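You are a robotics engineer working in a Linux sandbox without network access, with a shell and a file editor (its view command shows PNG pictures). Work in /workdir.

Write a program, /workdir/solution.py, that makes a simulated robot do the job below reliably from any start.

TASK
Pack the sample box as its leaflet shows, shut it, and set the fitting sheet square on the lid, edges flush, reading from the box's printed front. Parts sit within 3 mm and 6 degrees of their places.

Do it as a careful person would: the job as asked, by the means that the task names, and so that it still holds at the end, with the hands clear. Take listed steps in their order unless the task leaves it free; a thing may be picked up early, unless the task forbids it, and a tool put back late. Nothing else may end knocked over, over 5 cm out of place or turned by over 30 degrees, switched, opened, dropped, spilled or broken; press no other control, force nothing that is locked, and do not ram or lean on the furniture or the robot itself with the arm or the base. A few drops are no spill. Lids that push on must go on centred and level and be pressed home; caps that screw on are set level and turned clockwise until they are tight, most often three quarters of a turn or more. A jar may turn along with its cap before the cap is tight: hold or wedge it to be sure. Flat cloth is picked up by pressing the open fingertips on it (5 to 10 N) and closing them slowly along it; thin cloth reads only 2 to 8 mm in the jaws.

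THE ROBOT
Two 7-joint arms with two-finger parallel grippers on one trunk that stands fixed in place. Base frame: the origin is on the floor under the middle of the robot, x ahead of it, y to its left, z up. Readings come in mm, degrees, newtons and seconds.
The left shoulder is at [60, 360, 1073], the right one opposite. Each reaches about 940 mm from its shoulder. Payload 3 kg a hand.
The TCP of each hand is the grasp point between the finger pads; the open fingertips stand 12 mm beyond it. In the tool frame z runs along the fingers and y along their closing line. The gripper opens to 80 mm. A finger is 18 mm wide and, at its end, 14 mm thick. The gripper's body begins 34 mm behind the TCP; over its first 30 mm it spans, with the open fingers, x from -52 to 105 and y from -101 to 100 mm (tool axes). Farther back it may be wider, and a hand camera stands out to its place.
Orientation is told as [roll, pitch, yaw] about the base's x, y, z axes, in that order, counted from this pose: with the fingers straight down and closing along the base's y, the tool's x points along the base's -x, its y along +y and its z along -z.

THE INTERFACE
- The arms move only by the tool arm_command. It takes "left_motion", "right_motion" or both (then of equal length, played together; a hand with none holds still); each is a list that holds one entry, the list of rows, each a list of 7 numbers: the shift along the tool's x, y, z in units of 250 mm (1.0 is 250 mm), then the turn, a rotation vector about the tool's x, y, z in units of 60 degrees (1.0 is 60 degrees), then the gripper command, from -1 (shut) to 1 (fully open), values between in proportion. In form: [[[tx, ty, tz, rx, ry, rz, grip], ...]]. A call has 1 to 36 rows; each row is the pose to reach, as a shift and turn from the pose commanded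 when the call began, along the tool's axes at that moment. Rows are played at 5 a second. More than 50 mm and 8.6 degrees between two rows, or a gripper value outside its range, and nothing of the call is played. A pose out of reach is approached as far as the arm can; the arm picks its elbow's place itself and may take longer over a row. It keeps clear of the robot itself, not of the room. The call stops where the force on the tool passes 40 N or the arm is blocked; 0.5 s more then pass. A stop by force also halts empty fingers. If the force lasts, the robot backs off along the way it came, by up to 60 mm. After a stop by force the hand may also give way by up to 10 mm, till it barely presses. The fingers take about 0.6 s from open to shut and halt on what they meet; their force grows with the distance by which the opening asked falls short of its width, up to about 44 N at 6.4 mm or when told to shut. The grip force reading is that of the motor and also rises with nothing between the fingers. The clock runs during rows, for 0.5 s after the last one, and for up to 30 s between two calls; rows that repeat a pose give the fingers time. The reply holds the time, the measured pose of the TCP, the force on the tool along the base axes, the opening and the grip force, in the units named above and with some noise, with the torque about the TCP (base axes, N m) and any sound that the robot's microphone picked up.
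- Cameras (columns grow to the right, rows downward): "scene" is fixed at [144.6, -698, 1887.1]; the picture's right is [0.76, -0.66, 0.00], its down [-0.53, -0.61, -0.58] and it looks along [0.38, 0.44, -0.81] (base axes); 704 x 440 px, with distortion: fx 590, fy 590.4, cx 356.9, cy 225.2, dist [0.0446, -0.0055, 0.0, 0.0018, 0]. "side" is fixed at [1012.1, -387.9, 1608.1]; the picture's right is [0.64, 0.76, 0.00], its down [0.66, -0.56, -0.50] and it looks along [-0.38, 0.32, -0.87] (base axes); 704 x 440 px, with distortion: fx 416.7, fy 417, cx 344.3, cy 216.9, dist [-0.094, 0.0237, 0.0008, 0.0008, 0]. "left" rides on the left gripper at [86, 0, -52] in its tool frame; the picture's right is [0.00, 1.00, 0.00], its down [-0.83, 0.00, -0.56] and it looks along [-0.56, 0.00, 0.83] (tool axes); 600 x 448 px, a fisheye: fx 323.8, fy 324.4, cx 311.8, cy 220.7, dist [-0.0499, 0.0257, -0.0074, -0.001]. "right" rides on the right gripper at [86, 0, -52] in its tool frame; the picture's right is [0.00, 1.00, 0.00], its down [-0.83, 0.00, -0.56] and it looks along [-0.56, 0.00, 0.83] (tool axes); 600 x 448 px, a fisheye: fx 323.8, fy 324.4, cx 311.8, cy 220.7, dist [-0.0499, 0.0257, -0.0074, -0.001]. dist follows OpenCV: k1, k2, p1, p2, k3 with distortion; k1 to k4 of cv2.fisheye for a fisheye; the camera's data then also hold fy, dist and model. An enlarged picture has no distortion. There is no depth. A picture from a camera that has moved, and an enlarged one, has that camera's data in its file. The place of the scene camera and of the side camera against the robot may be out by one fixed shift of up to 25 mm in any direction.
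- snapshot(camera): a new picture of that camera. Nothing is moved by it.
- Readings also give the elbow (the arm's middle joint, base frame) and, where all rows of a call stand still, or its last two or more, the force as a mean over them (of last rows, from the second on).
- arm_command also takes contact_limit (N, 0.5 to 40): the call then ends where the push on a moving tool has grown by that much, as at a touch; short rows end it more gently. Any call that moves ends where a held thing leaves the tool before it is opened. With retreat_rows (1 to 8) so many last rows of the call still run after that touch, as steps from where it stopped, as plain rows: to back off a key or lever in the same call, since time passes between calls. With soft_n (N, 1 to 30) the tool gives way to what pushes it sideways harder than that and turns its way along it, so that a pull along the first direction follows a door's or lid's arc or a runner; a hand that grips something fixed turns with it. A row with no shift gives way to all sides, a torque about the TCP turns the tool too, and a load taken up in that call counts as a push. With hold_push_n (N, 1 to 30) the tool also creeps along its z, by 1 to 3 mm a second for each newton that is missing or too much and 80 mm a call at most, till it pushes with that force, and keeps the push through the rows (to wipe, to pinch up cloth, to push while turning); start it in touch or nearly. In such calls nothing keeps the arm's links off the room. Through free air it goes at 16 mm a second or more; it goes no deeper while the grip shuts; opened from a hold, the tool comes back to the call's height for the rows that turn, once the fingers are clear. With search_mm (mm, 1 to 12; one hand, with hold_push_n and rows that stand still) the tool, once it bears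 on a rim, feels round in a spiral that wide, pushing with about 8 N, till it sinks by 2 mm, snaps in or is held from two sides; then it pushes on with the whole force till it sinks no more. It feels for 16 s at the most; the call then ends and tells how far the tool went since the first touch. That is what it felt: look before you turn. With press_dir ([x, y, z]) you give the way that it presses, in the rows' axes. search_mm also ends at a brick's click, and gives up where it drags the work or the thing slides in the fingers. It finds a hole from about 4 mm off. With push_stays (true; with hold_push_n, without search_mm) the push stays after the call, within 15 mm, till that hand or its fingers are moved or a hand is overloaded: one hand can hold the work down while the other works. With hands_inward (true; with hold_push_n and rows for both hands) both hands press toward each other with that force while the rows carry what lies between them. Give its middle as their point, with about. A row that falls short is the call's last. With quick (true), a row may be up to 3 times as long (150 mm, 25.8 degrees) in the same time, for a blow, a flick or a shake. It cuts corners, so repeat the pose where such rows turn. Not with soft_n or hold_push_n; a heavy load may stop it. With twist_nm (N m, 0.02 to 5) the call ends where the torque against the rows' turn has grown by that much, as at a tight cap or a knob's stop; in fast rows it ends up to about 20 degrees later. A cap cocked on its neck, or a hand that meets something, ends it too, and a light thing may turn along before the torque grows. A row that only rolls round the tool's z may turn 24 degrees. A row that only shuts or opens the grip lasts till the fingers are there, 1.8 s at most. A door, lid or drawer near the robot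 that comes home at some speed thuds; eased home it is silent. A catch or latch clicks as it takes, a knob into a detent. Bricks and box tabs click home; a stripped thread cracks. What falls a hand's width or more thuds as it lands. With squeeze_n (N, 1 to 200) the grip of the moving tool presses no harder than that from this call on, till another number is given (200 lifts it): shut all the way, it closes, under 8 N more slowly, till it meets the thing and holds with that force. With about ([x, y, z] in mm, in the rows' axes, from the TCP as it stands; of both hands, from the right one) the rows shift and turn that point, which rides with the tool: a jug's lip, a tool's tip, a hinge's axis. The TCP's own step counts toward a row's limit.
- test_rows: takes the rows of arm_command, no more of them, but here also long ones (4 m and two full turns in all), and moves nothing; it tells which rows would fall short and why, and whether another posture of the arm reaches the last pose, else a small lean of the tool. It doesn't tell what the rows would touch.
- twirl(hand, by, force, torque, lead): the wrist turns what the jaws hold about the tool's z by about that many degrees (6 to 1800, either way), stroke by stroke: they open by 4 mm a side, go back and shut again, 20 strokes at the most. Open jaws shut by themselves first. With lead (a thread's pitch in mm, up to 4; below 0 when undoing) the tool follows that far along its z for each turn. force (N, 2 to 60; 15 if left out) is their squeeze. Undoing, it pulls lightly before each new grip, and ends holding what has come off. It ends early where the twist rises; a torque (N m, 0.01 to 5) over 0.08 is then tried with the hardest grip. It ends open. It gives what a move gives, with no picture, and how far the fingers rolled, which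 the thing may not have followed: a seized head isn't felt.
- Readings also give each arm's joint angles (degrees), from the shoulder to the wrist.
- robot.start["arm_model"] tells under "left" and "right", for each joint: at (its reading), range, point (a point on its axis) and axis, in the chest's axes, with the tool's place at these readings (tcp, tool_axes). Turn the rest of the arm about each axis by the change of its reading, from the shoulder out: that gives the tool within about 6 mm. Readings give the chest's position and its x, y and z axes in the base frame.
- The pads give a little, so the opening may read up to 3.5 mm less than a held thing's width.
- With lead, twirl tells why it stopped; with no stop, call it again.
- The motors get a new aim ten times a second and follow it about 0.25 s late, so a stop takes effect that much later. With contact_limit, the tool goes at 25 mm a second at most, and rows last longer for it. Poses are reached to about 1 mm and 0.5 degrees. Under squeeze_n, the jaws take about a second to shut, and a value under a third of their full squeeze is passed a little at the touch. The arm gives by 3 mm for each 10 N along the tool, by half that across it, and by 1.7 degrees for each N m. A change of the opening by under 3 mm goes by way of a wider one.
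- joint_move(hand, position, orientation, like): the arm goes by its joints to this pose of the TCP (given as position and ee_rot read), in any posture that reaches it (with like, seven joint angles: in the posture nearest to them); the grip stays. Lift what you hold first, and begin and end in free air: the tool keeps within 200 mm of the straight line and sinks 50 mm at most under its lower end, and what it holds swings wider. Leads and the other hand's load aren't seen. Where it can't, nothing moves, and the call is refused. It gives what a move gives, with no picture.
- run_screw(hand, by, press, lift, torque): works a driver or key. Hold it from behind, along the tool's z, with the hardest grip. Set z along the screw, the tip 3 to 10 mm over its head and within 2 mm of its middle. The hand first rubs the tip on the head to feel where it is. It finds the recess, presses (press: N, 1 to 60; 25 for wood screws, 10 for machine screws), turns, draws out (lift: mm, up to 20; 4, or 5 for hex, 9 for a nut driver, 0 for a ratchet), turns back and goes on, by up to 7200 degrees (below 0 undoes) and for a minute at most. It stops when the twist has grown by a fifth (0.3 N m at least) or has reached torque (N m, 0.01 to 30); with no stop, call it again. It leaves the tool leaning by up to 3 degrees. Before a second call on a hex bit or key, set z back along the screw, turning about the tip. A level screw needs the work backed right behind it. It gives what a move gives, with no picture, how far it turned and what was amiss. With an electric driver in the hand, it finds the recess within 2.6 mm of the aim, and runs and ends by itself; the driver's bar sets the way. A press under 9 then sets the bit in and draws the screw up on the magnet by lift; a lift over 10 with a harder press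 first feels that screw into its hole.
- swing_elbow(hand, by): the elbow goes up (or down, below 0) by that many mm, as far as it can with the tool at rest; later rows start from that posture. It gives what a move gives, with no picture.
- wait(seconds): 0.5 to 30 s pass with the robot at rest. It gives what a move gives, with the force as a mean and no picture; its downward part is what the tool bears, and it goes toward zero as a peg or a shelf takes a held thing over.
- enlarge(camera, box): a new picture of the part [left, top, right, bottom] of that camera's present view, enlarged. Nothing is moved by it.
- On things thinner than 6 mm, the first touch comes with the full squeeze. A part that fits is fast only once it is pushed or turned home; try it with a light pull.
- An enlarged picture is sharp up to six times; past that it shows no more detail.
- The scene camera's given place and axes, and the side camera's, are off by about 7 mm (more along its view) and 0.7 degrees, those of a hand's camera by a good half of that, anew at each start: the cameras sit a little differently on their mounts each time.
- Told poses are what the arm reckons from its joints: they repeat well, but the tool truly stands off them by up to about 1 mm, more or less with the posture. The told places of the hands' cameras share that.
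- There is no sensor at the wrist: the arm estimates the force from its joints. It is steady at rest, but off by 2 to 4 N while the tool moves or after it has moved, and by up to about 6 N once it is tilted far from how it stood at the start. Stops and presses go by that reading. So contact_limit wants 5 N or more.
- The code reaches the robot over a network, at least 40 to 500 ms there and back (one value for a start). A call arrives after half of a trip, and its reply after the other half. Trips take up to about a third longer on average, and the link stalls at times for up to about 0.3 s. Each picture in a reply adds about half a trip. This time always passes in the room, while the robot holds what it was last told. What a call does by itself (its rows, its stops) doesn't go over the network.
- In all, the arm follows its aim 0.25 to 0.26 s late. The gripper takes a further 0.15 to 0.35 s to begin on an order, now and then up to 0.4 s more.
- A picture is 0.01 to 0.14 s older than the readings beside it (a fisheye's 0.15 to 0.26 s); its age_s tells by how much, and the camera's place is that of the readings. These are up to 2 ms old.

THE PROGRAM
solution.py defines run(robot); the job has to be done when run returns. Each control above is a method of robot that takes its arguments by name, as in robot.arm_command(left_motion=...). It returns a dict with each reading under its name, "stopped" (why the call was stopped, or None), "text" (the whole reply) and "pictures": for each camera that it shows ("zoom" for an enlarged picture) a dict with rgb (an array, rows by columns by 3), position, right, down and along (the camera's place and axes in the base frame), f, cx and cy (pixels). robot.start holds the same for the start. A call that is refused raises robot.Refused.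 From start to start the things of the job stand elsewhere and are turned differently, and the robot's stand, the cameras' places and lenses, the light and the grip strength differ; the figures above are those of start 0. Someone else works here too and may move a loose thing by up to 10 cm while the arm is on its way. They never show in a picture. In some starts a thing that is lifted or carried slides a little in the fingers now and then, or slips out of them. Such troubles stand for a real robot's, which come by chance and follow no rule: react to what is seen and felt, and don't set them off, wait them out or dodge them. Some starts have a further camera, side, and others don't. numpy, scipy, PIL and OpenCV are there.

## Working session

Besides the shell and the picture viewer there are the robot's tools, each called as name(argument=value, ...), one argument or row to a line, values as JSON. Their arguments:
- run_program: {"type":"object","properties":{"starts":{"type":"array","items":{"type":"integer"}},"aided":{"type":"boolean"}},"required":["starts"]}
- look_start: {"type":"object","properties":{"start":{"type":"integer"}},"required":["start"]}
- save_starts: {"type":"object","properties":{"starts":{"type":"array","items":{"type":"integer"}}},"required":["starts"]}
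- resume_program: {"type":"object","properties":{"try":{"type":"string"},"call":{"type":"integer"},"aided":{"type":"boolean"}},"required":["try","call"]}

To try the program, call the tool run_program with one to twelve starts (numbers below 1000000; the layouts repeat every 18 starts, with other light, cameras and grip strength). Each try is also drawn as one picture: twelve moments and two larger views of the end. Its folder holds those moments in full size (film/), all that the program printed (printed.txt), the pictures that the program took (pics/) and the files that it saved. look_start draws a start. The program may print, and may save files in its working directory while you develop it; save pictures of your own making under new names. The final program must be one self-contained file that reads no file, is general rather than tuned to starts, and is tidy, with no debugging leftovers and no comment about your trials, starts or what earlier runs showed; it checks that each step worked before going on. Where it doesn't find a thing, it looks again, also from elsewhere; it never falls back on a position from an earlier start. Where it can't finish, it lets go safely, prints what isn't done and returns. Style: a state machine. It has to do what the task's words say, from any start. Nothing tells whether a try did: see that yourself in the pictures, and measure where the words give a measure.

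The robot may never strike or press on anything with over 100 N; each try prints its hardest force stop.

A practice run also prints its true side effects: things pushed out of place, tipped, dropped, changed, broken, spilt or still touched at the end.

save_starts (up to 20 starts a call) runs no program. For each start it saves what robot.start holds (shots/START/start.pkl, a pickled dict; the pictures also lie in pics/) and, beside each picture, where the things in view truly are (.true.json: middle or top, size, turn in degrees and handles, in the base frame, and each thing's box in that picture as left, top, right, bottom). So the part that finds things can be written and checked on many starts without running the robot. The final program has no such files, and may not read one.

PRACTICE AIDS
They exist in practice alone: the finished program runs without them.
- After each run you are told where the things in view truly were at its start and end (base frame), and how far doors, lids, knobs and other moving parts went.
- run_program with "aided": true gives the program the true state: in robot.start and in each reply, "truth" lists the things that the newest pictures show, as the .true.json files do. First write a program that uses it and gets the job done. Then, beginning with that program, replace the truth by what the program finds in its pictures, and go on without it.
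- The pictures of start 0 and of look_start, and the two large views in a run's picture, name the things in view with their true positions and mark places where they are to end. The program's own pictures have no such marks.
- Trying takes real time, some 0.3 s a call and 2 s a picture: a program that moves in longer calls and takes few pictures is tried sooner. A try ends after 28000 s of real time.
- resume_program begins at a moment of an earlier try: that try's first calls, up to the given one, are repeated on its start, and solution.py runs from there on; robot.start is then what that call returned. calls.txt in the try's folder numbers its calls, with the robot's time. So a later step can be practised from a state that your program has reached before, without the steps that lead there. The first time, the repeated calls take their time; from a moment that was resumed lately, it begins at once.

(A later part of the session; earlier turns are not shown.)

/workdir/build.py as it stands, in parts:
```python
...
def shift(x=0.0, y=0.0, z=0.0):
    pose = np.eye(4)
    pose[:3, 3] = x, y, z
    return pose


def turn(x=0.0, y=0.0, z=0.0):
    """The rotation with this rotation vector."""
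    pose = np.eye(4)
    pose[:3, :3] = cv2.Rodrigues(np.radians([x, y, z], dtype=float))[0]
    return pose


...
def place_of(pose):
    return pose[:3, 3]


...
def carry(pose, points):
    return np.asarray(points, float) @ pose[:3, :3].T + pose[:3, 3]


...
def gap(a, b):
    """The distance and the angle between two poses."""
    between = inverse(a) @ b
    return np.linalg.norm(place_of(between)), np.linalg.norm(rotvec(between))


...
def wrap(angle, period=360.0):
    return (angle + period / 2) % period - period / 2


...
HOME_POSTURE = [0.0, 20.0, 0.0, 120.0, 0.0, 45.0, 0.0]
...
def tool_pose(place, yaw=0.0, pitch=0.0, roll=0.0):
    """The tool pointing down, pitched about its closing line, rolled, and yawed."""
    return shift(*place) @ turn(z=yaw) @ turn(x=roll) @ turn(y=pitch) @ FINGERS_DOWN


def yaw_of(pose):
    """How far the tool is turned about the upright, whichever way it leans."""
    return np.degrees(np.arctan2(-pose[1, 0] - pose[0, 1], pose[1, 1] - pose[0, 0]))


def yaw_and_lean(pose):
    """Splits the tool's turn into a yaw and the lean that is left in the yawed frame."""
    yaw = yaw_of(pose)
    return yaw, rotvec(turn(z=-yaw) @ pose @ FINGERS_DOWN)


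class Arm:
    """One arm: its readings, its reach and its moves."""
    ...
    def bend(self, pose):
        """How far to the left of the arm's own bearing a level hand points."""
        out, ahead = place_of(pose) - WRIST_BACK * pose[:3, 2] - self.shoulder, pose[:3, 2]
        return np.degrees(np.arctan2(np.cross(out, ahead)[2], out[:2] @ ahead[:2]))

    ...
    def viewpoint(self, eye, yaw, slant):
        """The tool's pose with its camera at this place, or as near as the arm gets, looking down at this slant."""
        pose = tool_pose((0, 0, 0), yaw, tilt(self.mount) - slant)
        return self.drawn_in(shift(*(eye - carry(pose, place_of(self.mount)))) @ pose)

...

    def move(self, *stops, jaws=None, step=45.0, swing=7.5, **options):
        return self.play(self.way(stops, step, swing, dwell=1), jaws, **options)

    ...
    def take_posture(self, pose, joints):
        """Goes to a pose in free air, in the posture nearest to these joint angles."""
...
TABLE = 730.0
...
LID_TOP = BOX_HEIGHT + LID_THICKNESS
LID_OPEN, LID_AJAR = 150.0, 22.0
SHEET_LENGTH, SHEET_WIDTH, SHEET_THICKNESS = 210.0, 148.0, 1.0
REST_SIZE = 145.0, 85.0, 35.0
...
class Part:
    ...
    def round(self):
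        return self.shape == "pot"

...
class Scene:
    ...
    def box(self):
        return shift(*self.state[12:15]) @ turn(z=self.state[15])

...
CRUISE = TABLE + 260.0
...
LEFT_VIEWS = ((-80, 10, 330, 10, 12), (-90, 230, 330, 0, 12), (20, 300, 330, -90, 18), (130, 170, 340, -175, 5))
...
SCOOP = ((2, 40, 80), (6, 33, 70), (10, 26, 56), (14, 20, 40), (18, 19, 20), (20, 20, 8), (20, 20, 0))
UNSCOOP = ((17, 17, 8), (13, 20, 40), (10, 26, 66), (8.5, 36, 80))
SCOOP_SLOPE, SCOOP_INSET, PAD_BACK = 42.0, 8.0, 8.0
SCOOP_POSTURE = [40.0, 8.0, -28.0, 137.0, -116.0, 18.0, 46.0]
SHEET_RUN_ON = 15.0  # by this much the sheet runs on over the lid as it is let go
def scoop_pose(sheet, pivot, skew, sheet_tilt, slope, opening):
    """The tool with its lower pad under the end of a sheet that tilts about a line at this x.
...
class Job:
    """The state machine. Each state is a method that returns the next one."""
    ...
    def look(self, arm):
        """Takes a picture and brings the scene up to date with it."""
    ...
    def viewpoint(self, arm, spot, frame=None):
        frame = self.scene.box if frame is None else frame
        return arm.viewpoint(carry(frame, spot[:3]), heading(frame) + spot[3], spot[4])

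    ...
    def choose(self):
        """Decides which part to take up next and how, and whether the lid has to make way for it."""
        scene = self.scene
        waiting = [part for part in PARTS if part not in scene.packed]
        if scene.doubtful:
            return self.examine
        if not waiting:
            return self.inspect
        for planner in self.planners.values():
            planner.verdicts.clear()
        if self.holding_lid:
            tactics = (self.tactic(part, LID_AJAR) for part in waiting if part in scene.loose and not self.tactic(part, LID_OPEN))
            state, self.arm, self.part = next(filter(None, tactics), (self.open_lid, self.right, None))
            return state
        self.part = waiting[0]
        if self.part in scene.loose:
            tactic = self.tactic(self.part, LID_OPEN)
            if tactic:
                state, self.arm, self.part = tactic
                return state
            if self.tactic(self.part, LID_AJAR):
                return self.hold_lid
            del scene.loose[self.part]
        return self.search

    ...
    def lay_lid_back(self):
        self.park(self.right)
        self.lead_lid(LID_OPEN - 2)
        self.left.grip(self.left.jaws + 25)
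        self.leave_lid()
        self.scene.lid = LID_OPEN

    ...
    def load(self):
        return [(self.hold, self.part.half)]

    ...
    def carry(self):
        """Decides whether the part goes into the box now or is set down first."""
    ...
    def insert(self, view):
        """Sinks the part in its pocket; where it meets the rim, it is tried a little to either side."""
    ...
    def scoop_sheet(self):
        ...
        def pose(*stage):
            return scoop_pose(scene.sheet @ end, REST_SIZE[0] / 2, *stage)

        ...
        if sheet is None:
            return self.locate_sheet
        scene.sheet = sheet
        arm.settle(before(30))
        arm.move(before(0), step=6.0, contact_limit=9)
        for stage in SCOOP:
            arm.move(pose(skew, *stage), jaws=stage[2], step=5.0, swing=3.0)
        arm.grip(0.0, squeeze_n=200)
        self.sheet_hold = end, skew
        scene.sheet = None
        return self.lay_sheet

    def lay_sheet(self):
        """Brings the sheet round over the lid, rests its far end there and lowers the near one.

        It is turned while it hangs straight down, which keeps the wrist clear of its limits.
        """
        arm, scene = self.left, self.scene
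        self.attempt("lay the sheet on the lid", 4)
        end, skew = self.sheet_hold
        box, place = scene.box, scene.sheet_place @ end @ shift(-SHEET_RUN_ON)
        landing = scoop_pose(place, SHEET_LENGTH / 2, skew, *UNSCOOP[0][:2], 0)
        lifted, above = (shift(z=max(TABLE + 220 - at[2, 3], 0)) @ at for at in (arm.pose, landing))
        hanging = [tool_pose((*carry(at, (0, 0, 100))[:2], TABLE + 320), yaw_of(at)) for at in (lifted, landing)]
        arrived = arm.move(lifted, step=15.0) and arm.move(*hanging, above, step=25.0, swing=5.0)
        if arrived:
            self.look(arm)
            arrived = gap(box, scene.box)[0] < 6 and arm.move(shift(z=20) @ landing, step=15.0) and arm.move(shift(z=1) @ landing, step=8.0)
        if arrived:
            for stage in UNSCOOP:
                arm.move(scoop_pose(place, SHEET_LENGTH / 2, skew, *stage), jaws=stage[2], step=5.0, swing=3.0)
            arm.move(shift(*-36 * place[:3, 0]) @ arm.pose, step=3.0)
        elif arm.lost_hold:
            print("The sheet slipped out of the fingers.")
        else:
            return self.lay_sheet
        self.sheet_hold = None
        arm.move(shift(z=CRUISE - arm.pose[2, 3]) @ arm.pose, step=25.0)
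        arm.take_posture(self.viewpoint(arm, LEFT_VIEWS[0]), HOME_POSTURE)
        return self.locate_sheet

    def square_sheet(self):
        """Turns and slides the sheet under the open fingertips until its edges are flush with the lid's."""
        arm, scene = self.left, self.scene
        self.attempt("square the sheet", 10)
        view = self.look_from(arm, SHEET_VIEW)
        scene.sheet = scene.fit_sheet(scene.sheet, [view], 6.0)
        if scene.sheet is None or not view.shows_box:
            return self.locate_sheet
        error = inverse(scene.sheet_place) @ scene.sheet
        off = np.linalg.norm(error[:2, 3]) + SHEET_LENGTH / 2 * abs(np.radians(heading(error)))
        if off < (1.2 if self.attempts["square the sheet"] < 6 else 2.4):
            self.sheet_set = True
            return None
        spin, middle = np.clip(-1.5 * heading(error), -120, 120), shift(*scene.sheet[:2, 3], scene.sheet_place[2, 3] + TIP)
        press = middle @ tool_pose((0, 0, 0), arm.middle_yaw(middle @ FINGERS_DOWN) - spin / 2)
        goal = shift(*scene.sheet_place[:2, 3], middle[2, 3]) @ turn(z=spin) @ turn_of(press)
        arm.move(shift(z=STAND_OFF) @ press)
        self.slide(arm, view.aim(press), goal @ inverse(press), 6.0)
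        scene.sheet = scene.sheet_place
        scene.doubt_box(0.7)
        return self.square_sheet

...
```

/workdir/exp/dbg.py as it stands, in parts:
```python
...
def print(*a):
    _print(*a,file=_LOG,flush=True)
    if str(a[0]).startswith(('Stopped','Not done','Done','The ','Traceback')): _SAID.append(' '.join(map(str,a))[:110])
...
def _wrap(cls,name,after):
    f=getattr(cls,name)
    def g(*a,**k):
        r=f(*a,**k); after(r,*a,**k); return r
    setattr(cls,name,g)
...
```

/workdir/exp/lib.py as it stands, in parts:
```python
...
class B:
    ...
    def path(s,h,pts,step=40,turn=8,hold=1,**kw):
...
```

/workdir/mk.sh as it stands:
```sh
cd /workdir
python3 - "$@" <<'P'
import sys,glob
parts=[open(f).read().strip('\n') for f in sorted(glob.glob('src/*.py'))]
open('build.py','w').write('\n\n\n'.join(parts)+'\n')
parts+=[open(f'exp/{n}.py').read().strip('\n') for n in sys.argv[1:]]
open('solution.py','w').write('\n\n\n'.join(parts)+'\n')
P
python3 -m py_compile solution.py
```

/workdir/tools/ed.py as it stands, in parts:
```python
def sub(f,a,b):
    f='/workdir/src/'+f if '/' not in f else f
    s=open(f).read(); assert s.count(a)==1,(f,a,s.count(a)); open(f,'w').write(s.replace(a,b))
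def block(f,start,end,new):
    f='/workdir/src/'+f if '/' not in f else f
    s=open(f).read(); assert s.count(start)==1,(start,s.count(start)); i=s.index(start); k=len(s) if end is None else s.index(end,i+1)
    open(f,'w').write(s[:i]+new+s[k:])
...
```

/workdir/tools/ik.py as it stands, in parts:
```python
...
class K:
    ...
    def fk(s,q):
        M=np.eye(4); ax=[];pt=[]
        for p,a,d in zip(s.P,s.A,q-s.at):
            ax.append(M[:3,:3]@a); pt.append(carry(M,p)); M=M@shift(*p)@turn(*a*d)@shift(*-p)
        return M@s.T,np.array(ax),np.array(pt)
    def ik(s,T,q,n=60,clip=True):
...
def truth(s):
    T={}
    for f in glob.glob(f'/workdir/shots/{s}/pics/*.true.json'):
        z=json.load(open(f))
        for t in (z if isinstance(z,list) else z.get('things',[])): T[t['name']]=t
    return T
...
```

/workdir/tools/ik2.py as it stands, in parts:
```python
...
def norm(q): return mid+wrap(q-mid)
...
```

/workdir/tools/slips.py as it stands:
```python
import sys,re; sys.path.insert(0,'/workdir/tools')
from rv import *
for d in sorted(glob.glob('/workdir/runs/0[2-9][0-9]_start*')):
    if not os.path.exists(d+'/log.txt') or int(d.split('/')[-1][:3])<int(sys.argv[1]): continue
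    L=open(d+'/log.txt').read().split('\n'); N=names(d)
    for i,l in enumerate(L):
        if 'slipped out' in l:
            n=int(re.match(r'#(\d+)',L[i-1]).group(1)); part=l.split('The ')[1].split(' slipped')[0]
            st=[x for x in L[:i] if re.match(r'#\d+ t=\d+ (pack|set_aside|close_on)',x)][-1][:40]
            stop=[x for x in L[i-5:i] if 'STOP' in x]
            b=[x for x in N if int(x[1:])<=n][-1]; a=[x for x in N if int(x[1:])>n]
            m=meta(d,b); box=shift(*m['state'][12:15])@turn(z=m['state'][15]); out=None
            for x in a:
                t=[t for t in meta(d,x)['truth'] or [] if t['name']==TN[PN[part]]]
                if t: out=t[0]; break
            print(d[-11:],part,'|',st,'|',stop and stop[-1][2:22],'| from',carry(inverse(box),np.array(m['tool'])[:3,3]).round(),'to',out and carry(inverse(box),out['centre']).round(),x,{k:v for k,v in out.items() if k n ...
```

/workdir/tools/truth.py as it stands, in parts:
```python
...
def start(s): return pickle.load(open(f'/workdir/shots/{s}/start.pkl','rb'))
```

```bash
cd /workdir; sed -n 335,367p src/40_scene.py; python3 - <<'E'
import sys; sys.path.insert(0,'/workdir/tools')
from ik import *
print(truth(0).keys())
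for s in range(18):
    t=truth(s); b=[v for k,v in t.items() if 'box' in k and 'lid' not in k][0]; sh=t['fitting sheet']
    print(s,np.round(b['centre'][:2]),b['yaw'],np.round(sh['centre'][:2]),sh['yaw'], round(wrap(sh['yaw']-b['yaw'])))
E
```

```text
        """The pose of a part that was let go in its pocket, or None, and whether it lies flat on the floor of it."""
        seat = self.box @ part.seat()
        yaw = 0.01 if part.round else 1.0

        def relative(_, step):
            return inverse(view.pose) @ seat @ nudge(step)

        flat, free = (align([view], part.outline, relative, cover, self.screens([part]))
                      for cover in (spread(1.3, 1.3, 0.2, 0.2, 0.2, yaw), spread(2.5, 2.5, 4.0, 6.0, 6.0, 2 * yaw)))
        level = flat.score > 0.8 * free.score or free.step[2] < 3 and np.linalg.norm(free.step[3:5]) < 3.5
        seated = level and flat.share > 0.5 and np.linalg.norm(flat.step[:2]) < 2.7
        fit = flat if seated else free
        return seat @ nudge(fit.step) if fit.share > 0.5 else None, seated

    # The sheet

    def fit_sheet(self, pose, views, doubt):
        screens = lid_cuboids(self.box, self.lid) + box_cuboids(self.box, 0.7)
        pose, fit = fit_level(views, sheet_outline, pose, spread(doubt, doubt, 0.4, doubt / 2), screens)
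        return pose if fit.matched > 40 and fit.share > 0.7 else None

    def find_sheet(self, views, height):
        """Finds the sheet lying level at this height, with y toward its heading, which is its darkest margin."""
        screens = lid_cuboids(self.box, self.lid) + box_cuboids(self.box, 0.7)
        for score, pose in search(views, plain_pattern("white", SHEET_LENGTH / 2, SHEET_WIDTH / 2), 152, self.box,
                                  SHEET_ZONE, height, range(0, 180, 4), screens, cell=4.0):
            pose = self.fit_sheet(pose, views, 4.0) if score > 0.25 else None
            if pose is not None:
                margin = plane(np.eye(4), (-95, 95), (48, 68), 0.0, 1.0).reshape(-1, 3)
                self.sheet = max((pose, pose @ turn(z=180)), key=lambda way: max(
                    view.ink(carry(way, margin), screens) for view in views))
                return True
        return False
dict_keys(['white sample box', 'sample rail', 'large show block', 'medium show block', 'small show block', 'yellow grease pot', 'white cap pot', 'orange seal pack', 'fitting sheet', 'blue camera head', 'sheet rest', 'green magnet head', 'sample box lid', 'tool block', 'red probe head', 'dock post'])
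0 [624. -48.] -92.0 [582. 154.] 1.0 93
1 [684.  89.] -100.0 [708. 332.] 11.0 111
2 [643.  -8.] -98.0 [708. 239.] -26.0 72
3 [579. -33.] -92.0 [750. 175.] -3.0 89
4 [585. -50.] -93.0 [660. 163.] 5.0 98
5 [ 594. -115.] -87.0 [617. 108.] -5.0 82
6 [621. -54.] -91.0 [600. 154.] 1.0 92
7 [576. -79.] -88.0 [726. 159.] -6.0 82
8 [621. -32.] -83.0 [659. 192.] 5.0 88
9 [566.  49.] -98.0 [680. 290.] 17.0 115
10 [596. -53.] -79.0 [615. 190.] -17.0 62
11 [ 680. -100.] -90.0 [750. 128.] -17.0 73
12 [631. 101.] -91.0 [707. 348.] 8.0 99
13 [607.  49.] -90.0 [705. 288.] 10.0 100
14 [584. -34.] -88.0 [610. 192.] -14.0 74
15 [619.  59.] -85.0 [715. 272.] -2.0 83
16 [628.  15.] -96.0 [680. 250.] -11.0 85
17 [611.  85.] -88.0 [716. 315.] 4.0 92
```

```bash
cd /workdir; cat > tools/t_lay.py <<'E'
import sys; sys.path.insert(0,'/workdir/tools')
from ik import *
k=K('left'); rg=np.random.default_rng(0)
def poses(s,skew=0):
    t=truth(s); b=t['white sample box']; box=shift(*b['centre'][:2],TABLE)@turn(z=b['yaw']+90)
    place=box@shift(z=LID_TOP+1)@turn(z=-90)@shift(-SHEET_RUN_ON)
    landing=scoop_pose(place,SHEET_LENGTH/2,skew,*UNSCOOP[0][:2],0)
    Ps=[shift(z=TABLE+220-landing[2,3])@landing,landing]+[scoop_pose(place,SHEET_LENGTH/2,skew,*g) for g in UNSCOOP]
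    Ps.append(shift(*-36*place[:3,0])@Ps[-1]); Ps.append(shift(z=CRUISE-Ps[-1][2,3])@Ps[-1])
    return Ps
if __name__=='__main__':
  for s in map(int,sys.argv[2:]):
    Ps=poses(s,int(sys.argv[1])); R=[]
    for _ in range(80):
        q=k.ik(Ps[0],rg.uniform(*k.rng.T))
        if q is None: continue
        Q=[q]
        for p in Ps[1:]:
            Q.append(k.ik(p,Q[-1]))
            if Q[-1] is None: break
        if Q[-1] is None: continue
        R.append((min(map(k.margin,Q)),Q[0].round(),Q[1].round(),k.fk(Q[1])[2][3].round(),k.fk(Q[1])[2][5].round()))
    R.sort(key=lambda r:-r[0]); print(s,place_of(Ps[1]).round(),len(R))
    for r in R[:4]: print('   ',round(r[0]),*r[1:])
E
python3 tools/t_lay.py 0 10 17 12 5 1
```

```text
10 [578.  41. 847.] 31
    10 [ 126.  -78. -102.  135.    2.   -1. -181.] [ 129.  -89. -111.  130.   -2.   -2. -190.] [ 318.  559. 1051.] [456. 215. 923.]
    10 [ 126.  -78. -102.  135.   -0.   -1. -179.] [ 129.  -89. -111.  130.   -5.   -2. -188.] [ 317.  560. 1049.] [455. 215. 920.]
    8 [ -54.   80.   76.  135.  -17.   -1. -166.] [ -52.   91.   67.  130.  -21.   -1. -175.] [ 313.  562. 1035.] [453. 221. 901.]
    8 [ 126.  -76. -100.  135.   16.   -1. -193.] [ 129.  -87. -109.  130.   11.   -1. -201.] [ 321.  556. 1062.] [461. 211. 939.]
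17 [608. 180. 847.] 19
    15 [ 109.  -76. -102.  129.   -0.   31. -186.] [ 113.  -83. -112.  124.   -3.   29. -194.] [ 255.  622. 1079.] [516. 369. 928.]
    8 [ 110.  -71. -103.  128.   10.   32. -193.] [ 115.  -79. -113.  124.    7.   30. -201.] [ 263.  614. 1105.] [519. 366. 938.]
    4 [ -69.   68.   77.  128.   16.   32. -197.] [ -63.   76.   67.  124.   13.   30. -205.] [ 268.  607. 1120.] [522. 365. 944.]
    0 [ 114.  -57. -106.  127.   33.   36. -209.] [ 118.  -73. -114.  123.   19.   31. -209.] [ 272.  600. 1134.] [524. 363. 949.]
12 [633. 197. 847.] 13
    8 [ 113.  -71. -104.  121.    9.   40. -193.] [ 117.  -78. -113.  116.    6.   38. -201.] [ 273.  606. 1104.] [553. 387. 937.]
    3 [ 114.  -65. -106.  120.   18.   41. -199.] [ 120.  -73. -115.  116.   15.   39. -206.] [ 280.  594. 1129.] [557. 385. 945.]
    2 [ -65.   65.   74.  120.   19.   41. -200.] [ -60.   73.   64.  116.   16.   39. -207.] [ 281.  593. 1132.] [558. 384. 946.]
    1 [ -71.   92.   81.  120.  -24.   42. -171.] [ -69.   98.   73.  115.  -27.   41. -179.] [ 243.  622. 1006.] [548. 397. 906.]
5 [589. -20. 847.] 20
    0 [ -48.   99.   79.  120.  -57.   18. -139.] [ -45.   99.   70.  117.  -39.   11. -162.] [333. 521. 995.] [495. 182. 882.]
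    0 [ -48.   99.   79.  120.  -57.   18. -139.] [ -45.   99.   70.  117.  -39.   11. -162.] [333. 521. 995.] [495. 182. 882.]
    0 [  89.   68.  -78.  122.  141.  106. -209.] [  87.   83.  -71.  119.  156.  109. -209.] [ 153.   47. 1086.] [503. 162. 949.]
    0 [ 132.  -99. -101.  120.  -57.   18. -139.] [ 135.  -99. -110.  117.  -39.   11. -162.] [333. 521. 995.] [495. 182. 882.]
1 [701. 183. 847.] 20
    13 [ -54.   78.   75.   96.    1.   57. -189.] [ -50.   85.   68.   92.   -2.   56. -196.] [ 323.  554. 1068.] [650. 386. 930.]
    11 [ 127.  -75. -107.   96.    5.   58. -191.] [ 131.  -83. -114.   92.    2.   56. -198.] [ 326.  550. 1079.] [651. 385. 933.]
    10 [ -55.   82.   77.   96.   -5.   58. -185.] [ -51.   89.   71.   92.   -8.   57. -192.] [ 318.  558. 1051.] [649. 388. 925.]
    8 [ 125.  -85. -101.   96.   -9.   58. -183.] [ 128.  -91. -107.   92.  -11.   57. -190.] [ 316.  560. 1040.] [649. 389. 923.]
```

```bash
cd /workdir; cat > tools/t_lay2.py <<'E'
import sys; sys.path.insert(0,'/workdir/tools')
from t_lay import *
def best(Ps,seeds):
    R=[]
    for q0 in seeds:
        q=k.ik(Ps[0],np.array(q0,float))
        if q is None: continue
        Q=[q]
        for p in Ps[1:]:
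            Q.append(k.ik(p,Q[-1]))
            if Q[-1] is None: break
        if Q[-1] is None: continue
        R.append((min(map(k.margin,Q)),Q[1].round()))
    R.sort(key=lambda r:-r[0]); return R[0] if R else (-1,None)
j=Job.__new__(Job)
for s in map(int,sys.argv[1:]):
    rb=RB(); rb.start=pickle.load(open(f'/workdir/shots/{s}/start.pkl','rb')); arm=Arm(rb,'left')
    t=truth(s)['fitting sheet']; sh=shift(*t['centre'][:2],766)@turn(z=wrap(t['yaw'],180))
    sk0=next((sk for sk in range(0,30,3) if arm.bend(scoop_pose(sh,72.5,sk,*SCOOP[-1]))>30),30)
    print(s,'skew now',sk0)
    for sk in (0,15,30):
        Ps=poses(s,sk); a=best(Ps,[np.array([-55,70,70,125,0,20,-180])+rg.normal(0,18,7) for _ in range(14)])
        Ss=[shift(-35)@scoop_pose(sh,72.5,sk,0,42,80)]+[scoop_pose(sh,72.5,sk,*g) for g in SCOOP[::2]]
        b=best(Ss,[np.array(SCOOP_POSTURE)+rg.normal(0,15,7) for _ in range(10)])
        print('   ',sk,'lay',round(a[0]),a[1],'scoop',round(b[0]),b[1])
E
python3 tools/t_lay2.py 10 17 12 5 1 11 0 7
```

```text
10 skew now 18
    0 lay 11 [ -51.   88.   70.  130.    3.   -2. -195.] scoop -1 None
    15 lay 4 [ -47.   91.   65.  137.  -14.  -28. -181.] scoop 11 [  24.   24.   -4.  136. -153.   31.   80.]
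    30 lay -1 None scoop 32 [  58.   29.  -33.  134. -128.   25.   81.]
17 skew now 12
    0 lay 14 [ -67.   83.   68.  124.   -1.   29. -195.] scoop -1 None
    15 lay 11 [ -72.   88.   67.  136.   -8.    6. -193.] scoop 26 [  26.   34.  -19.  120. -135.   22.   75.]
    30 lay 9 [ -70.   90.   60.  143.  -30.  -19. -178.] scoop 49 [  43.   38.  -33.  120. -103.   21.   63.]
12 skew now 9
    0 lay 14 [ -65.   85.   69.  116.   -5.   38. -193.] scoop 0 [  11.   31.   -9.  122. -163.   23.   86.]
    15 lay 13 [ -71.   86.   68.  130.   -4.   14. -196.] scoop 28 [  20.   32.  -14.  122. -133.   25.   72.]
    30 lay 7 [ -74.   92.   65.  140.  -18.   -9. -189.] scoop 47 [  41.   37.  -33.  122. -102.   22.   63.]
5 skew now 0
    0 lay 11 [ -41.   88.   70.  120.    2.    7. -192.] scoop 18 [  46.   29.  -17.  128. -145.   25.   82.]
    15 lay 11 [ -36.   86.   59.  124.  -43.  -21. -149.] scoop 40 [  58.   32.  -26.  127. -116.   25.   70.]
    30 lay -1 None scoop 43 [ 55.  32. -19. 126. -90.  35.  58.]
1 skew now 6
    0 lay 14 [ -50.   85.   68.   92.   -2.   56. -195.] scoop 8 [  11.   31.   -7.  122. -153.   24.   79.]
    15 lay 12 [ -60.   87.   70.  110.   -3.   32. -197.] scoop 36 [  28.   34.  -21.  121. -124.   23.   70.]
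    30 lay 8 [ -65.   90.   70.  123.   -2.    9. -201.] scoop 48 [ 50.  41. -41. 121. -88.  19.  58.]
11 skew now 18
    0 lay 13 [ -34.   86.   69.  100.    6.   24. -194.] scoop -1 None
    15 lay 8 [ -38.   91.   72.  112.    5.   -1. -197.] scoop 16 [  41.   43.  -23.  103. -146.   12.   82.]
    30 lay 6 [ -35.   93.   67.  118.  -20.  -26. -175.] scoop 47 [  49.   44.  -29.  107. -107.   15.   59.]
0 skew now 0
    0 lay 14 [ -47.   85.   69.  114.    2.   24. -194.] scoop 24 [  41.   23.  -12.  138. -140.   32.   79.]
    15 lay 10 [ -50.   89.   70.  126.    3.   -1. -199.] scoop 34 [  71.   31.  -39.  135. -113.   24.   76.]
    30 lay 5 [ -48.   93.   66.  132.  -17.  -26. -184.] scoop 36 [ 55.  28. -19. 133. -89.  38.  62.]
7 skew now 9
    0 lay 13 [ -47.   86.   69.  126.    4.    9. -195.] scoop 3 [  29.   37.  -11.  111. -158.   17.   83.]
    15 lay 10 [ -46.   89.   63.  133.  -29.  -17. -169.] scoop 34 [  50.   43.  -32.  110. -127.   13.   76.]
    30 lay -1 None scoop 55 [ 48.  40. -26. 113. -93.  24.  53.]
```

```bash
cd /workdir; python3 tools/slips.py 20 2>&1 | tail -25 | cut -c1-200; cat tools/ed.py; sed -n 1,135p src/40_scene.py
```

```text
/025_start4 medium block | #128 t=257 close_on  44 [-0.  0. -0.] ja | #135 STOP stopped in | from [ -81. -169.   82.] to [ -83. -167.   11.] v139 {'size': [50.0, 34.0, 23.0], 'yaw': 135.0, 'tilt': 0, 
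/025_start4 medium block | #150 t=286 pack medium block r | #151 STOP stopped in | from [ -85. -167.   61.] to [ -53. -126.   17.] v155 {'size': [50.0, 34.0, 23.0], 'yaw': -176.0, 'tilt': 90, 'foot_to
/027_start9 medium block | #122 t=257 set_aside medium block r | #124 STOP in row 6 ( | from [ -26. -287.   62.] to [ -37. -234.   11.] v128 {'size': [50.0, 34.0, 23.0], 'yaw': -106.0, 'tilt': 0, 'foo
/027_start9 orange pack | #215 t=398 set_aside orange pack r | #217 STOP in row 26  | from [ 100. -158.   63.] to [  76. -195.   13.] v221 {'size': [50.0, 28.0, 24.0], 'yaw': -51.0, 'tilt': 0, 'foot_t
028_start10 rail | #35 t=67 pack rail r | #36 STOP in row 7 (r | from [ 142. -295.   58.] to [ 157. -297.   10.] v040 {'size': [140.0, 20.0, 20.0], 'yaw': -85.0, 'tilt': 90, 'foot_top_z': [730.0, 750.
028_start10 white pot | #190 t=289 pack white pot r | #191 STOP in row 10  | from [  64. -308.   65.] to [  86. -354.   13.] v195 {'size': [26.0, 26.0, 26.0], 'yaw': -177.0, 'tilt': 180, 'foot_top_z':
/028_start2 medium block | #119 t=192 pack medium block r | #120 STOP in row 7 ( | from [ -43. -249.   63.] to [ -57. -220.   11.] v124 {'size': [50.0, 34.0, 23.0], 'yaw': 69.0, 'tilt': 0, 'foot_top_z
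/028_start7 medium block | #74 t=124 close_on  -33 [ 0. -0. -0.] ja | #81 STOP in row 6 (r | from [ -89. -257.   82.] to [ -87. -252.   11.] v085 {'size': [50.0, 34.0, 23.0], 'yaw': 156.0, 'tilt': 0, 
/028_start7 white pot | #247 t=447 pack white pot r | #248 STOP in row 14  | from [ -86. -278.   61.] to [ -22. -291.   13.] v252 {'size': [26.0, 26.0, 26.0], 'yaw': 32.0, 'tilt': 90, 'foot_top_z': [7
/030_start8 rail | #27 t=64 close_on  100 [-0. -0. -0.] jaw | [] | from [ 139. -261.   79.] to [ 158. -172.   10.] v042 {'size': [140.0, 20.0, 20.0], 'yaw': 118.0, 'tilt': 79, 'foot_top_z': [728.0, 75
031_start12 orange pack | #148 t=258 close_on  52 [-0.  0.  0.] ja | [] | from [ -60. -204.   82.] to [ -73. -239.   12.] v163 {'size': [50.0, 28.0, 24.0], 'yaw': -170.0, 'tilt': 0, 'foot_top_z': [730
031_start12 yellow pot | #191 t=324 close_on  74 [-0.  0.  0.] ja | [] | from [  14. -188.   84.] to [  58. -322.   14.] v206 {'size': [32.0, 32.0, 28.0], 'yaw': 124.0, 'tilt': 180, 'foot_top_z': [730
/031_start8 rail | #27 t=64 close_on  100 [-0.  0. -0.] jaw | [] | from [ 140. -262.   80.] to [ 115. -259.   10.] v042 {'size': [140.0, 20.0, 20.0], 'yaw': 41.0, 'tilt': 79, 'foot_top_z': [728.0, 752
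/032_start8 rail | #27 t=62 close_on  100 [0. 0. 0.] jaws 3 | [] | from [ 141. -260.   80.] to [ 116. -312.   10.] v042 {'size': [140.0, 20.0, 20.0], 'yaw': 33.0, 'tilt': 180, 'foot_top_z': [730.0, 75
/032_start8 small block | #393 t=1257 close_on  87 [0. 0. 0.] jaws | [] | from [ -26. -176.   77.] to [ -39. -145.   13.] v408 {'size': [38.0, 26.0, 20.0], 'yaw': -42.0, 'tilt': 90, 'foot_top_z': [730
/032_start8 medium block | #490 t=1469 close_on  95 [ 0. -0. -0.] j | [] | from [-152. -296.   83.] to [-133. -283.   12.] v505 {'size': [50.0, 34.0, 23.0], 'yaw': 46.0, 'tilt': 0, 'foot_top_z': [730.
/032_start8 large block | #532 t=1530 close_on  114 [ 0. -0. -0.]  | [] | from [  69. -191.   84.] to [  43. -202.   23.] v547 {'size': [62.0, 44.0, 26.0], 'yaw': -155.0, 'tilt': 90, 'foot_top_z': [73
/032_start8 white pot | #606 t=1674 close_on  -68 [-0. -0.  0.]  | [] | from [ -23. -295.   82.] to [ -45. -231.   14.] v621 {'size': [26.0, 26.0, 26.0], 'yaw': -157.0, 'tilt': 90, 'foot_top_z': [728.
/032_start8 orange pack | #635 t=1739 close_on  6 [-0. -0.  0.] ja | [] | from [ -83. -218.   81.] to [-103. -219.   13.] v650 {'size': [50.0, 28.0, 24.0], 'yaw': 137.0, 'tilt': 0, 'foot_top_z': [730.
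/032_start8 yellow pot | #753 t=1946 close_on  67 [0. 0. 0.] jaws | [] | from [-146. -144.   85.] to [-131. -158.   17.] v768 {'size': [32.0, 32.0, 28.0], 'yaw': -123.0, 'tilt': 90, 'foot_top_z': [727
/033_start4 medium block | #131 t=240 close_on  44 [-0.  0.  0.] ja | #138 STOP in row 6 ( | from [ -84. -168.   83.] to [ -85. -171.   11.] v141 {'size': [50.0, 34.0, 23.0], 'yaw': 135.0, 'tilt': 0, 
def sub(f,a,b):
    f='/workdir/src/'+f if '/' not in f else f
    s=open(f).read(); assert s.count(a)==1,(f,a,s.count(a)); open(f,'w').write(s.replace(a,b))
def block(f,start,end,new):
    f='/workdir/src/'+f if '/' not in f else f
    s=open(f).read(); assert s.count(start)==1,(start,s.count(start)); i=s.index(start); k=len(s) if end is None else s.index(end,i+1)
    open(f,'w').write(s[:i]+new+s[k:])
B,TH,V,S,P,J='10_base.py','20_things.py','30_vision.py','40_scene.py','50_plan.py','60_job.py'
# ---------------------------------------------------------------- what is known of the scene

BOX_ZONE = ((350.0, 950.0), (-400.0, 400.0))
WORK_ZONE, SHEET_ZONE = ((-240.0, 420.0), (-500.0, 420.0)), ((-320.0, 440.0), (-340.0, 560.0))
NEARBY = ((-150.0, 150.0), (-150.0, 150.0))
MAP_ZONE, MAP_CELL, MAP_HEIGHTS = ((-260.0, 520.0), (-600.0, 560.0)), 6.0, np.arange(42.0, 330.0, 6.0)
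MOUNTS = {"right": slice(0, 6), "left": slice(6, 12)}
CORNERS = np.array([[x, y, z] for x in (-1, 1) for y in (-1, 1) for z in (-1, 1)], float)


def level_step(pose, step):
    """The pose shifted along the base's axes, yawed and, by a fifth number, rolled about its own length."""
    return shift(*step[:3]) @ shift(*place_of(pose)) @ turn(z=step[3]) @ turn_of(pose) @ turn(x=step[4:].sum())


def fit_level(views, outline, pose, cover, screens):
    """Lays the outline of a thing that lies level on the pictures; returns its pose and the fit."""
    fit = align(views, outline, lambda view, step: inverse(view.pose) @ level_step(pose, step), cover, screens)
    return level_step(pose, fit.step), fit


class Ground:
    """A map of the bench and of the most that unknown things can rise above it.

    A place is free where some camera has looked through it at bare ground.
    """

    def __init__(self, box):
        self.frame = box
        self.points = plane(box, *MAP_ZONE, 0.0, MAP_CELL)
        self.heights = np.full(self.points.shape[:2], MAP_HEIGHTS[-1])
        self.bench, self.whole_bench = np.zeros((2, *self.heights.shape), bool)
        self.distances = None
        self.clear(box, (-BOX_DEPTH / 2 - 10, 1.5 * BOX_DEPTH), (-BOX_WIDTH / 2 - 15, BOX_WIDTH / 2 + 15))

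    def clear(self, frame, x, y):
        """Marks a stretch on which all that stands is known."""
        local = carry(inverse(frame), self.points)
        self.heights[patch(local[..., 0] - np.mean(x), local[..., 1] - np.mean(y), np.ptp(x) / 2, np.ptp(y) / 2)] = 0

    def carve(self, view, low_things):
        bare = view.bare()
        for pose, half in low_things:
            corners = view.pixels(carry(pose, CORNERS * (half + 4)))
            cv2.fillConvexPoly(bare, cv2.convexHull(corners.astype(np.int32)), 1)
        for height in MAP_HEIGHTS:
            doubted = np.flatnonzero(self.heights > height)
            points = self.points.reshape(-1, 3)[doubted] + [0, 0, height]
            pixels = view.pixels(points)
            hit = view.framed(pixels)
            hit[hit] = bare[tuple(pixels[hit, ::-1].astype(int).T)] > 0
            hit[hit] = ~screened(view.eye, points[hit], view.blinds)
            self.heights.flat[doubted[hit]] = height if height > MAP_HEIGHTS[0] else 0
        self.bench |= view.sees(self.points) & (view.sample(view.pixels(self.points), view.shows("bench") * bare) > 0.5)
        self.whole_bench = ndimage.binary_closing(self.bench, np.ones((13, 13)))
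        self.distances = None

    def cells(self, points):
        local = (carry(inverse(self.frame), points) - [MAP_ZONE[0][0], MAP_ZONE[1][0], 0]) / MAP_CELL
        top = np.array([*self.heights.shape, MAP_HEIGHTS[-1] / MAP_CELL + 10]) - 1
        return tuple(np.moveaxis(np.clip(np.rint(local), 0, top).astype(int), -1, 0))

    def distance(self, points):
        if self.distances is None:
            levels = np.arange(MAP_HEIGHTS[-1] / MAP_CELL + 10) * MAP_CELL
            heights = ndimage.grey_closing(ndimage.grey_opening(self.heights, 3), 9)
            self.distances = ndimage.distance_transform_edt(levels >= heights[..., None], MAP_CELL) - MAP_CELL / 2
        return self.distances[self.cells(points)]

    def on_bench(self, points):
        return self.whole_bench[self.cells(points)[:2]].all()


class Scene:
    """The things of the job, as the hands' cameras have seen them.

    The box and the errors of both cameras' mounts are estimated together, from every picture
    that shows the box. A part is packed, loose, doubtful (about there, but to be looked at) or missing;
    it counts as upset from the first doubt until it has been seen upright again.
    """

    def __init__(self):
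        self.state = np.zeros(16)
        self.cover = spread([3.5] * 3, [0.5] * 3, [3.5] * 3, [0.5] * 3, [6, 6, 0.5, 3])
        self.bench = {}
        self.ground = None
        self.lid = LID_OPEN
        self.loose, self.doubtful, self.packed = {}, {}, {}
        self.upset = set()
        self.sheet = self.rest = None
        self.fixtures = []

    @property
    def box(self):
        return shift(*self.state[12:15]) @ turn(z=self.state[15])

    @property
    def sheet_place(self):
        """Where the sheet's face belongs: on the lid, with its heading toward the hinge."""
        return self.box @ shift(z=LID_TOP + SHEET_THICKNESS) @ turn(z=-90)

    def part_cuboids(self, but=()):
        poses = {**self.loose, **self.doubtful, **{part: self.box @ pose for part, pose in self.packed.items()}}
        return [(pose, part.half) for part, pose in poses.items() if part not in but]

    def sheet_cuboids(self):
        """The sheet, and the rest that it lay on."""
        x, y = SHEET_LENGTH / 2, SHEET_WIDTH / 2
        sheet = [] if self.sheet is None else [cuboid(self.sheet, (-x, x), (-y, y), (-SHEET_THICKNESS, 0))]
        return sheet + ([] if self.rest is None else [(self.rest, np.array(REST_SIZE) / 2 + [4, 8, 0])])

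    def screens(self, but=()):
        """What may hide a part from a camera."""
        return (box_cuboids(self.box, 0.7) + lid_cuboids(self.box, self.lid) + self.part_cuboids(but)
                + self.sheet_cuboids() + self.fixtures)

    def find_fixture(self, fixture, views):
        (score, top), = search(views, fixture.pattern, fixture.radius, self.box, fixture.zone, fixture.height,
                               range(-30, 31, 3), self.screens(), cell=4.0, count=1)
        pose, fit = fit_level(views, fixture.outline, top @ shift(z=-fixture.height), spread(6, 6, 0.3, 2), self.screens())
        if score > 0.4 and fit.share > 0.4:
            self.fixtures += fixture.cuboids(pose)
            self.ground.clear(pose, *fixture.surroundings)

    def map_ground(self, view):
        self.ground.carve(view, [cuboid(self.box, (-BOX_DEPTH / 2, BOX_DEPTH / 2), (-BOX_WIDTH / 2, BOX_WIDTH / 2), (0, BOX_HEIGHT))]
                          + self.part_cuboids() + self.sheet_cuboids())

    # The box and its lid

    def doubt_box(self, push):
        self.cover = self.cover + spread([0] * 12, push, push, 0, push / 3)

    def take_in(self, view):
        """Places a new picture and balances its colours; tells whether it shows the box."""
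```

```bash
cd /workdir; cp -r src /tmp/src_c10a; python3 - <<'E'
import sys; sys.path.insert(0,'/workdir/tools')
from ed import *
sub(J,"""        self.sheet_hold = end, skew
        scene.sheet = None
""","""        self.sheet_hold = scene.sheet, end, skew
        scene.sheet = None
""")
block(J,"        end, skew = self.sheet_hold\n","    def square_sheet(self):",'''        _, end, skew = self.sheet_hold
        box, place = scene.box, scene.sheet_place @ end
        lifted = shift(z=max(TABLE + 220 - arm.pose[2, 3], 0)) @ arm.pose
        above = shift(z=100) @ scoop_pose(place, SHEET_LENGTH / 2, skew, *LANDING)
        hanging = [tool_pose((*carry(at, (0, 0, 100))[:2], TABLE + 320), yaw_of(at)) for at in (lifted, above)]
        if arm.move(lifted, step=15.0) and (arm.move(*hanging, above, step=25.0, swing=5.0) or arm.nearly_at(above)):
            self.look(arm)
            if gap(box, scene.box)[0] < 6 and self.unscoop(place, SHEET_LENGTH / 2):
                return self.locate_sheet
        if not arm.lost_hold:
            return self.lay_sheet
        print("The sheet slipped out of the fingers.")
        self.leave_sheet()
        return self.locate_sheet

    def unscoop(self, place, pivot):
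        """Lowers the sheet on to this place and draws the finger out from under it; tells whether it got there."""
        arm, skew = self.left, self.sheet_hold[2]
        place = place @ shift(-SHEET_RUN_ON)
        landing = shift(z=1) @ scoop_pose(place, pivot, skew, *LANDING)
        arm.move(shift(z=20) @ landing, step=15.0)
        if arm.stopped or not (arm.move(landing, step=8.0) or arm.nearly_at(landing)):
            return False
        for stage in UNSCOOP:
            arm.move(scoop_pose(place, pivot, skew, *stage), jaws=stage[2], step=5.0, swing=3.0)
        arm.move(shift(*-36 * place[:3, 0]) @ arm.pose, step=3.0)
        self.leave_sheet()
        return True

    def leave_sheet(self):
        arm, self.sheet_hold = self.left, None
        arm.move(shift(z=max(CRUISE - arm.pose[2, 3], 0)) @ arm.pose, step=25.0)
        arm.take_posture(self.viewpoint(arm, LEFT_VIEWS[0]), HOME_POSTURE)

''')
sub(J,"UNSCOOP = ((17, 17, 8), (13, 20, 40), (10, 26, 66), (8.5, 36, 80))","LANDING, UNSCOOP = (17, 17, 0), ((17, 17, 8), (13, 20, 40), (10, 26, 66), (8.5, 36, 80))")
sub(J,"""        if self.holding_lid:
            self.lay_lid_back()


def run""","""        if self.holding_lid:
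            self.lay_lid_back()
        if self.sheet_hold:
            source, end, skew = self.sheet_hold
            self.left.take_posture(shift(z=250) @ scoop_pose(source @ end, REST_SIZE[0] / 2, skew, *LANDING), SCOOP_POSTURE)
            self.unscoop(source @ end, REST_SIZE[0] / 2)


def run""")
sub(B,"""    def move(self, *stops,""","""    def nearly_at(self, pose):
        \"\"\"Whether a move that nothing stopped fell short by no more than a joint at its limit explains.\"\"\"
        return not self.stopped and bool(np.all(np.less(gap(self.pose, pose), (12, 8))))

    def move(self, *stops,""")
E
cat > exp/sheet.py <<'E'
def _skip(j):
    j.scene.lid=LID_OPEN
    return j.shut_lid
Job.choose=_skip
def _cmd(r,arm,rows,**k):
    j=_J[0]
    if arm.name=='left' and j.attempts['lay the sheet on the lid'] and j.sheet_hold:
        print(f'  #{j.robot.n} J',np.round(j.robot.cmd['left_joint angles']),place_of(arm.pose).round(),'yaw',round(yaw_of(arm.pose)),'lean',round(np.linalg.norm(yaw_and_lean(arm.pose)[1])),'elbow',arm.elbow.round())
_wrap(Arm,'command',_cmd)
E
sh mk.sh dbg sheet
```

```text
(no output)
```

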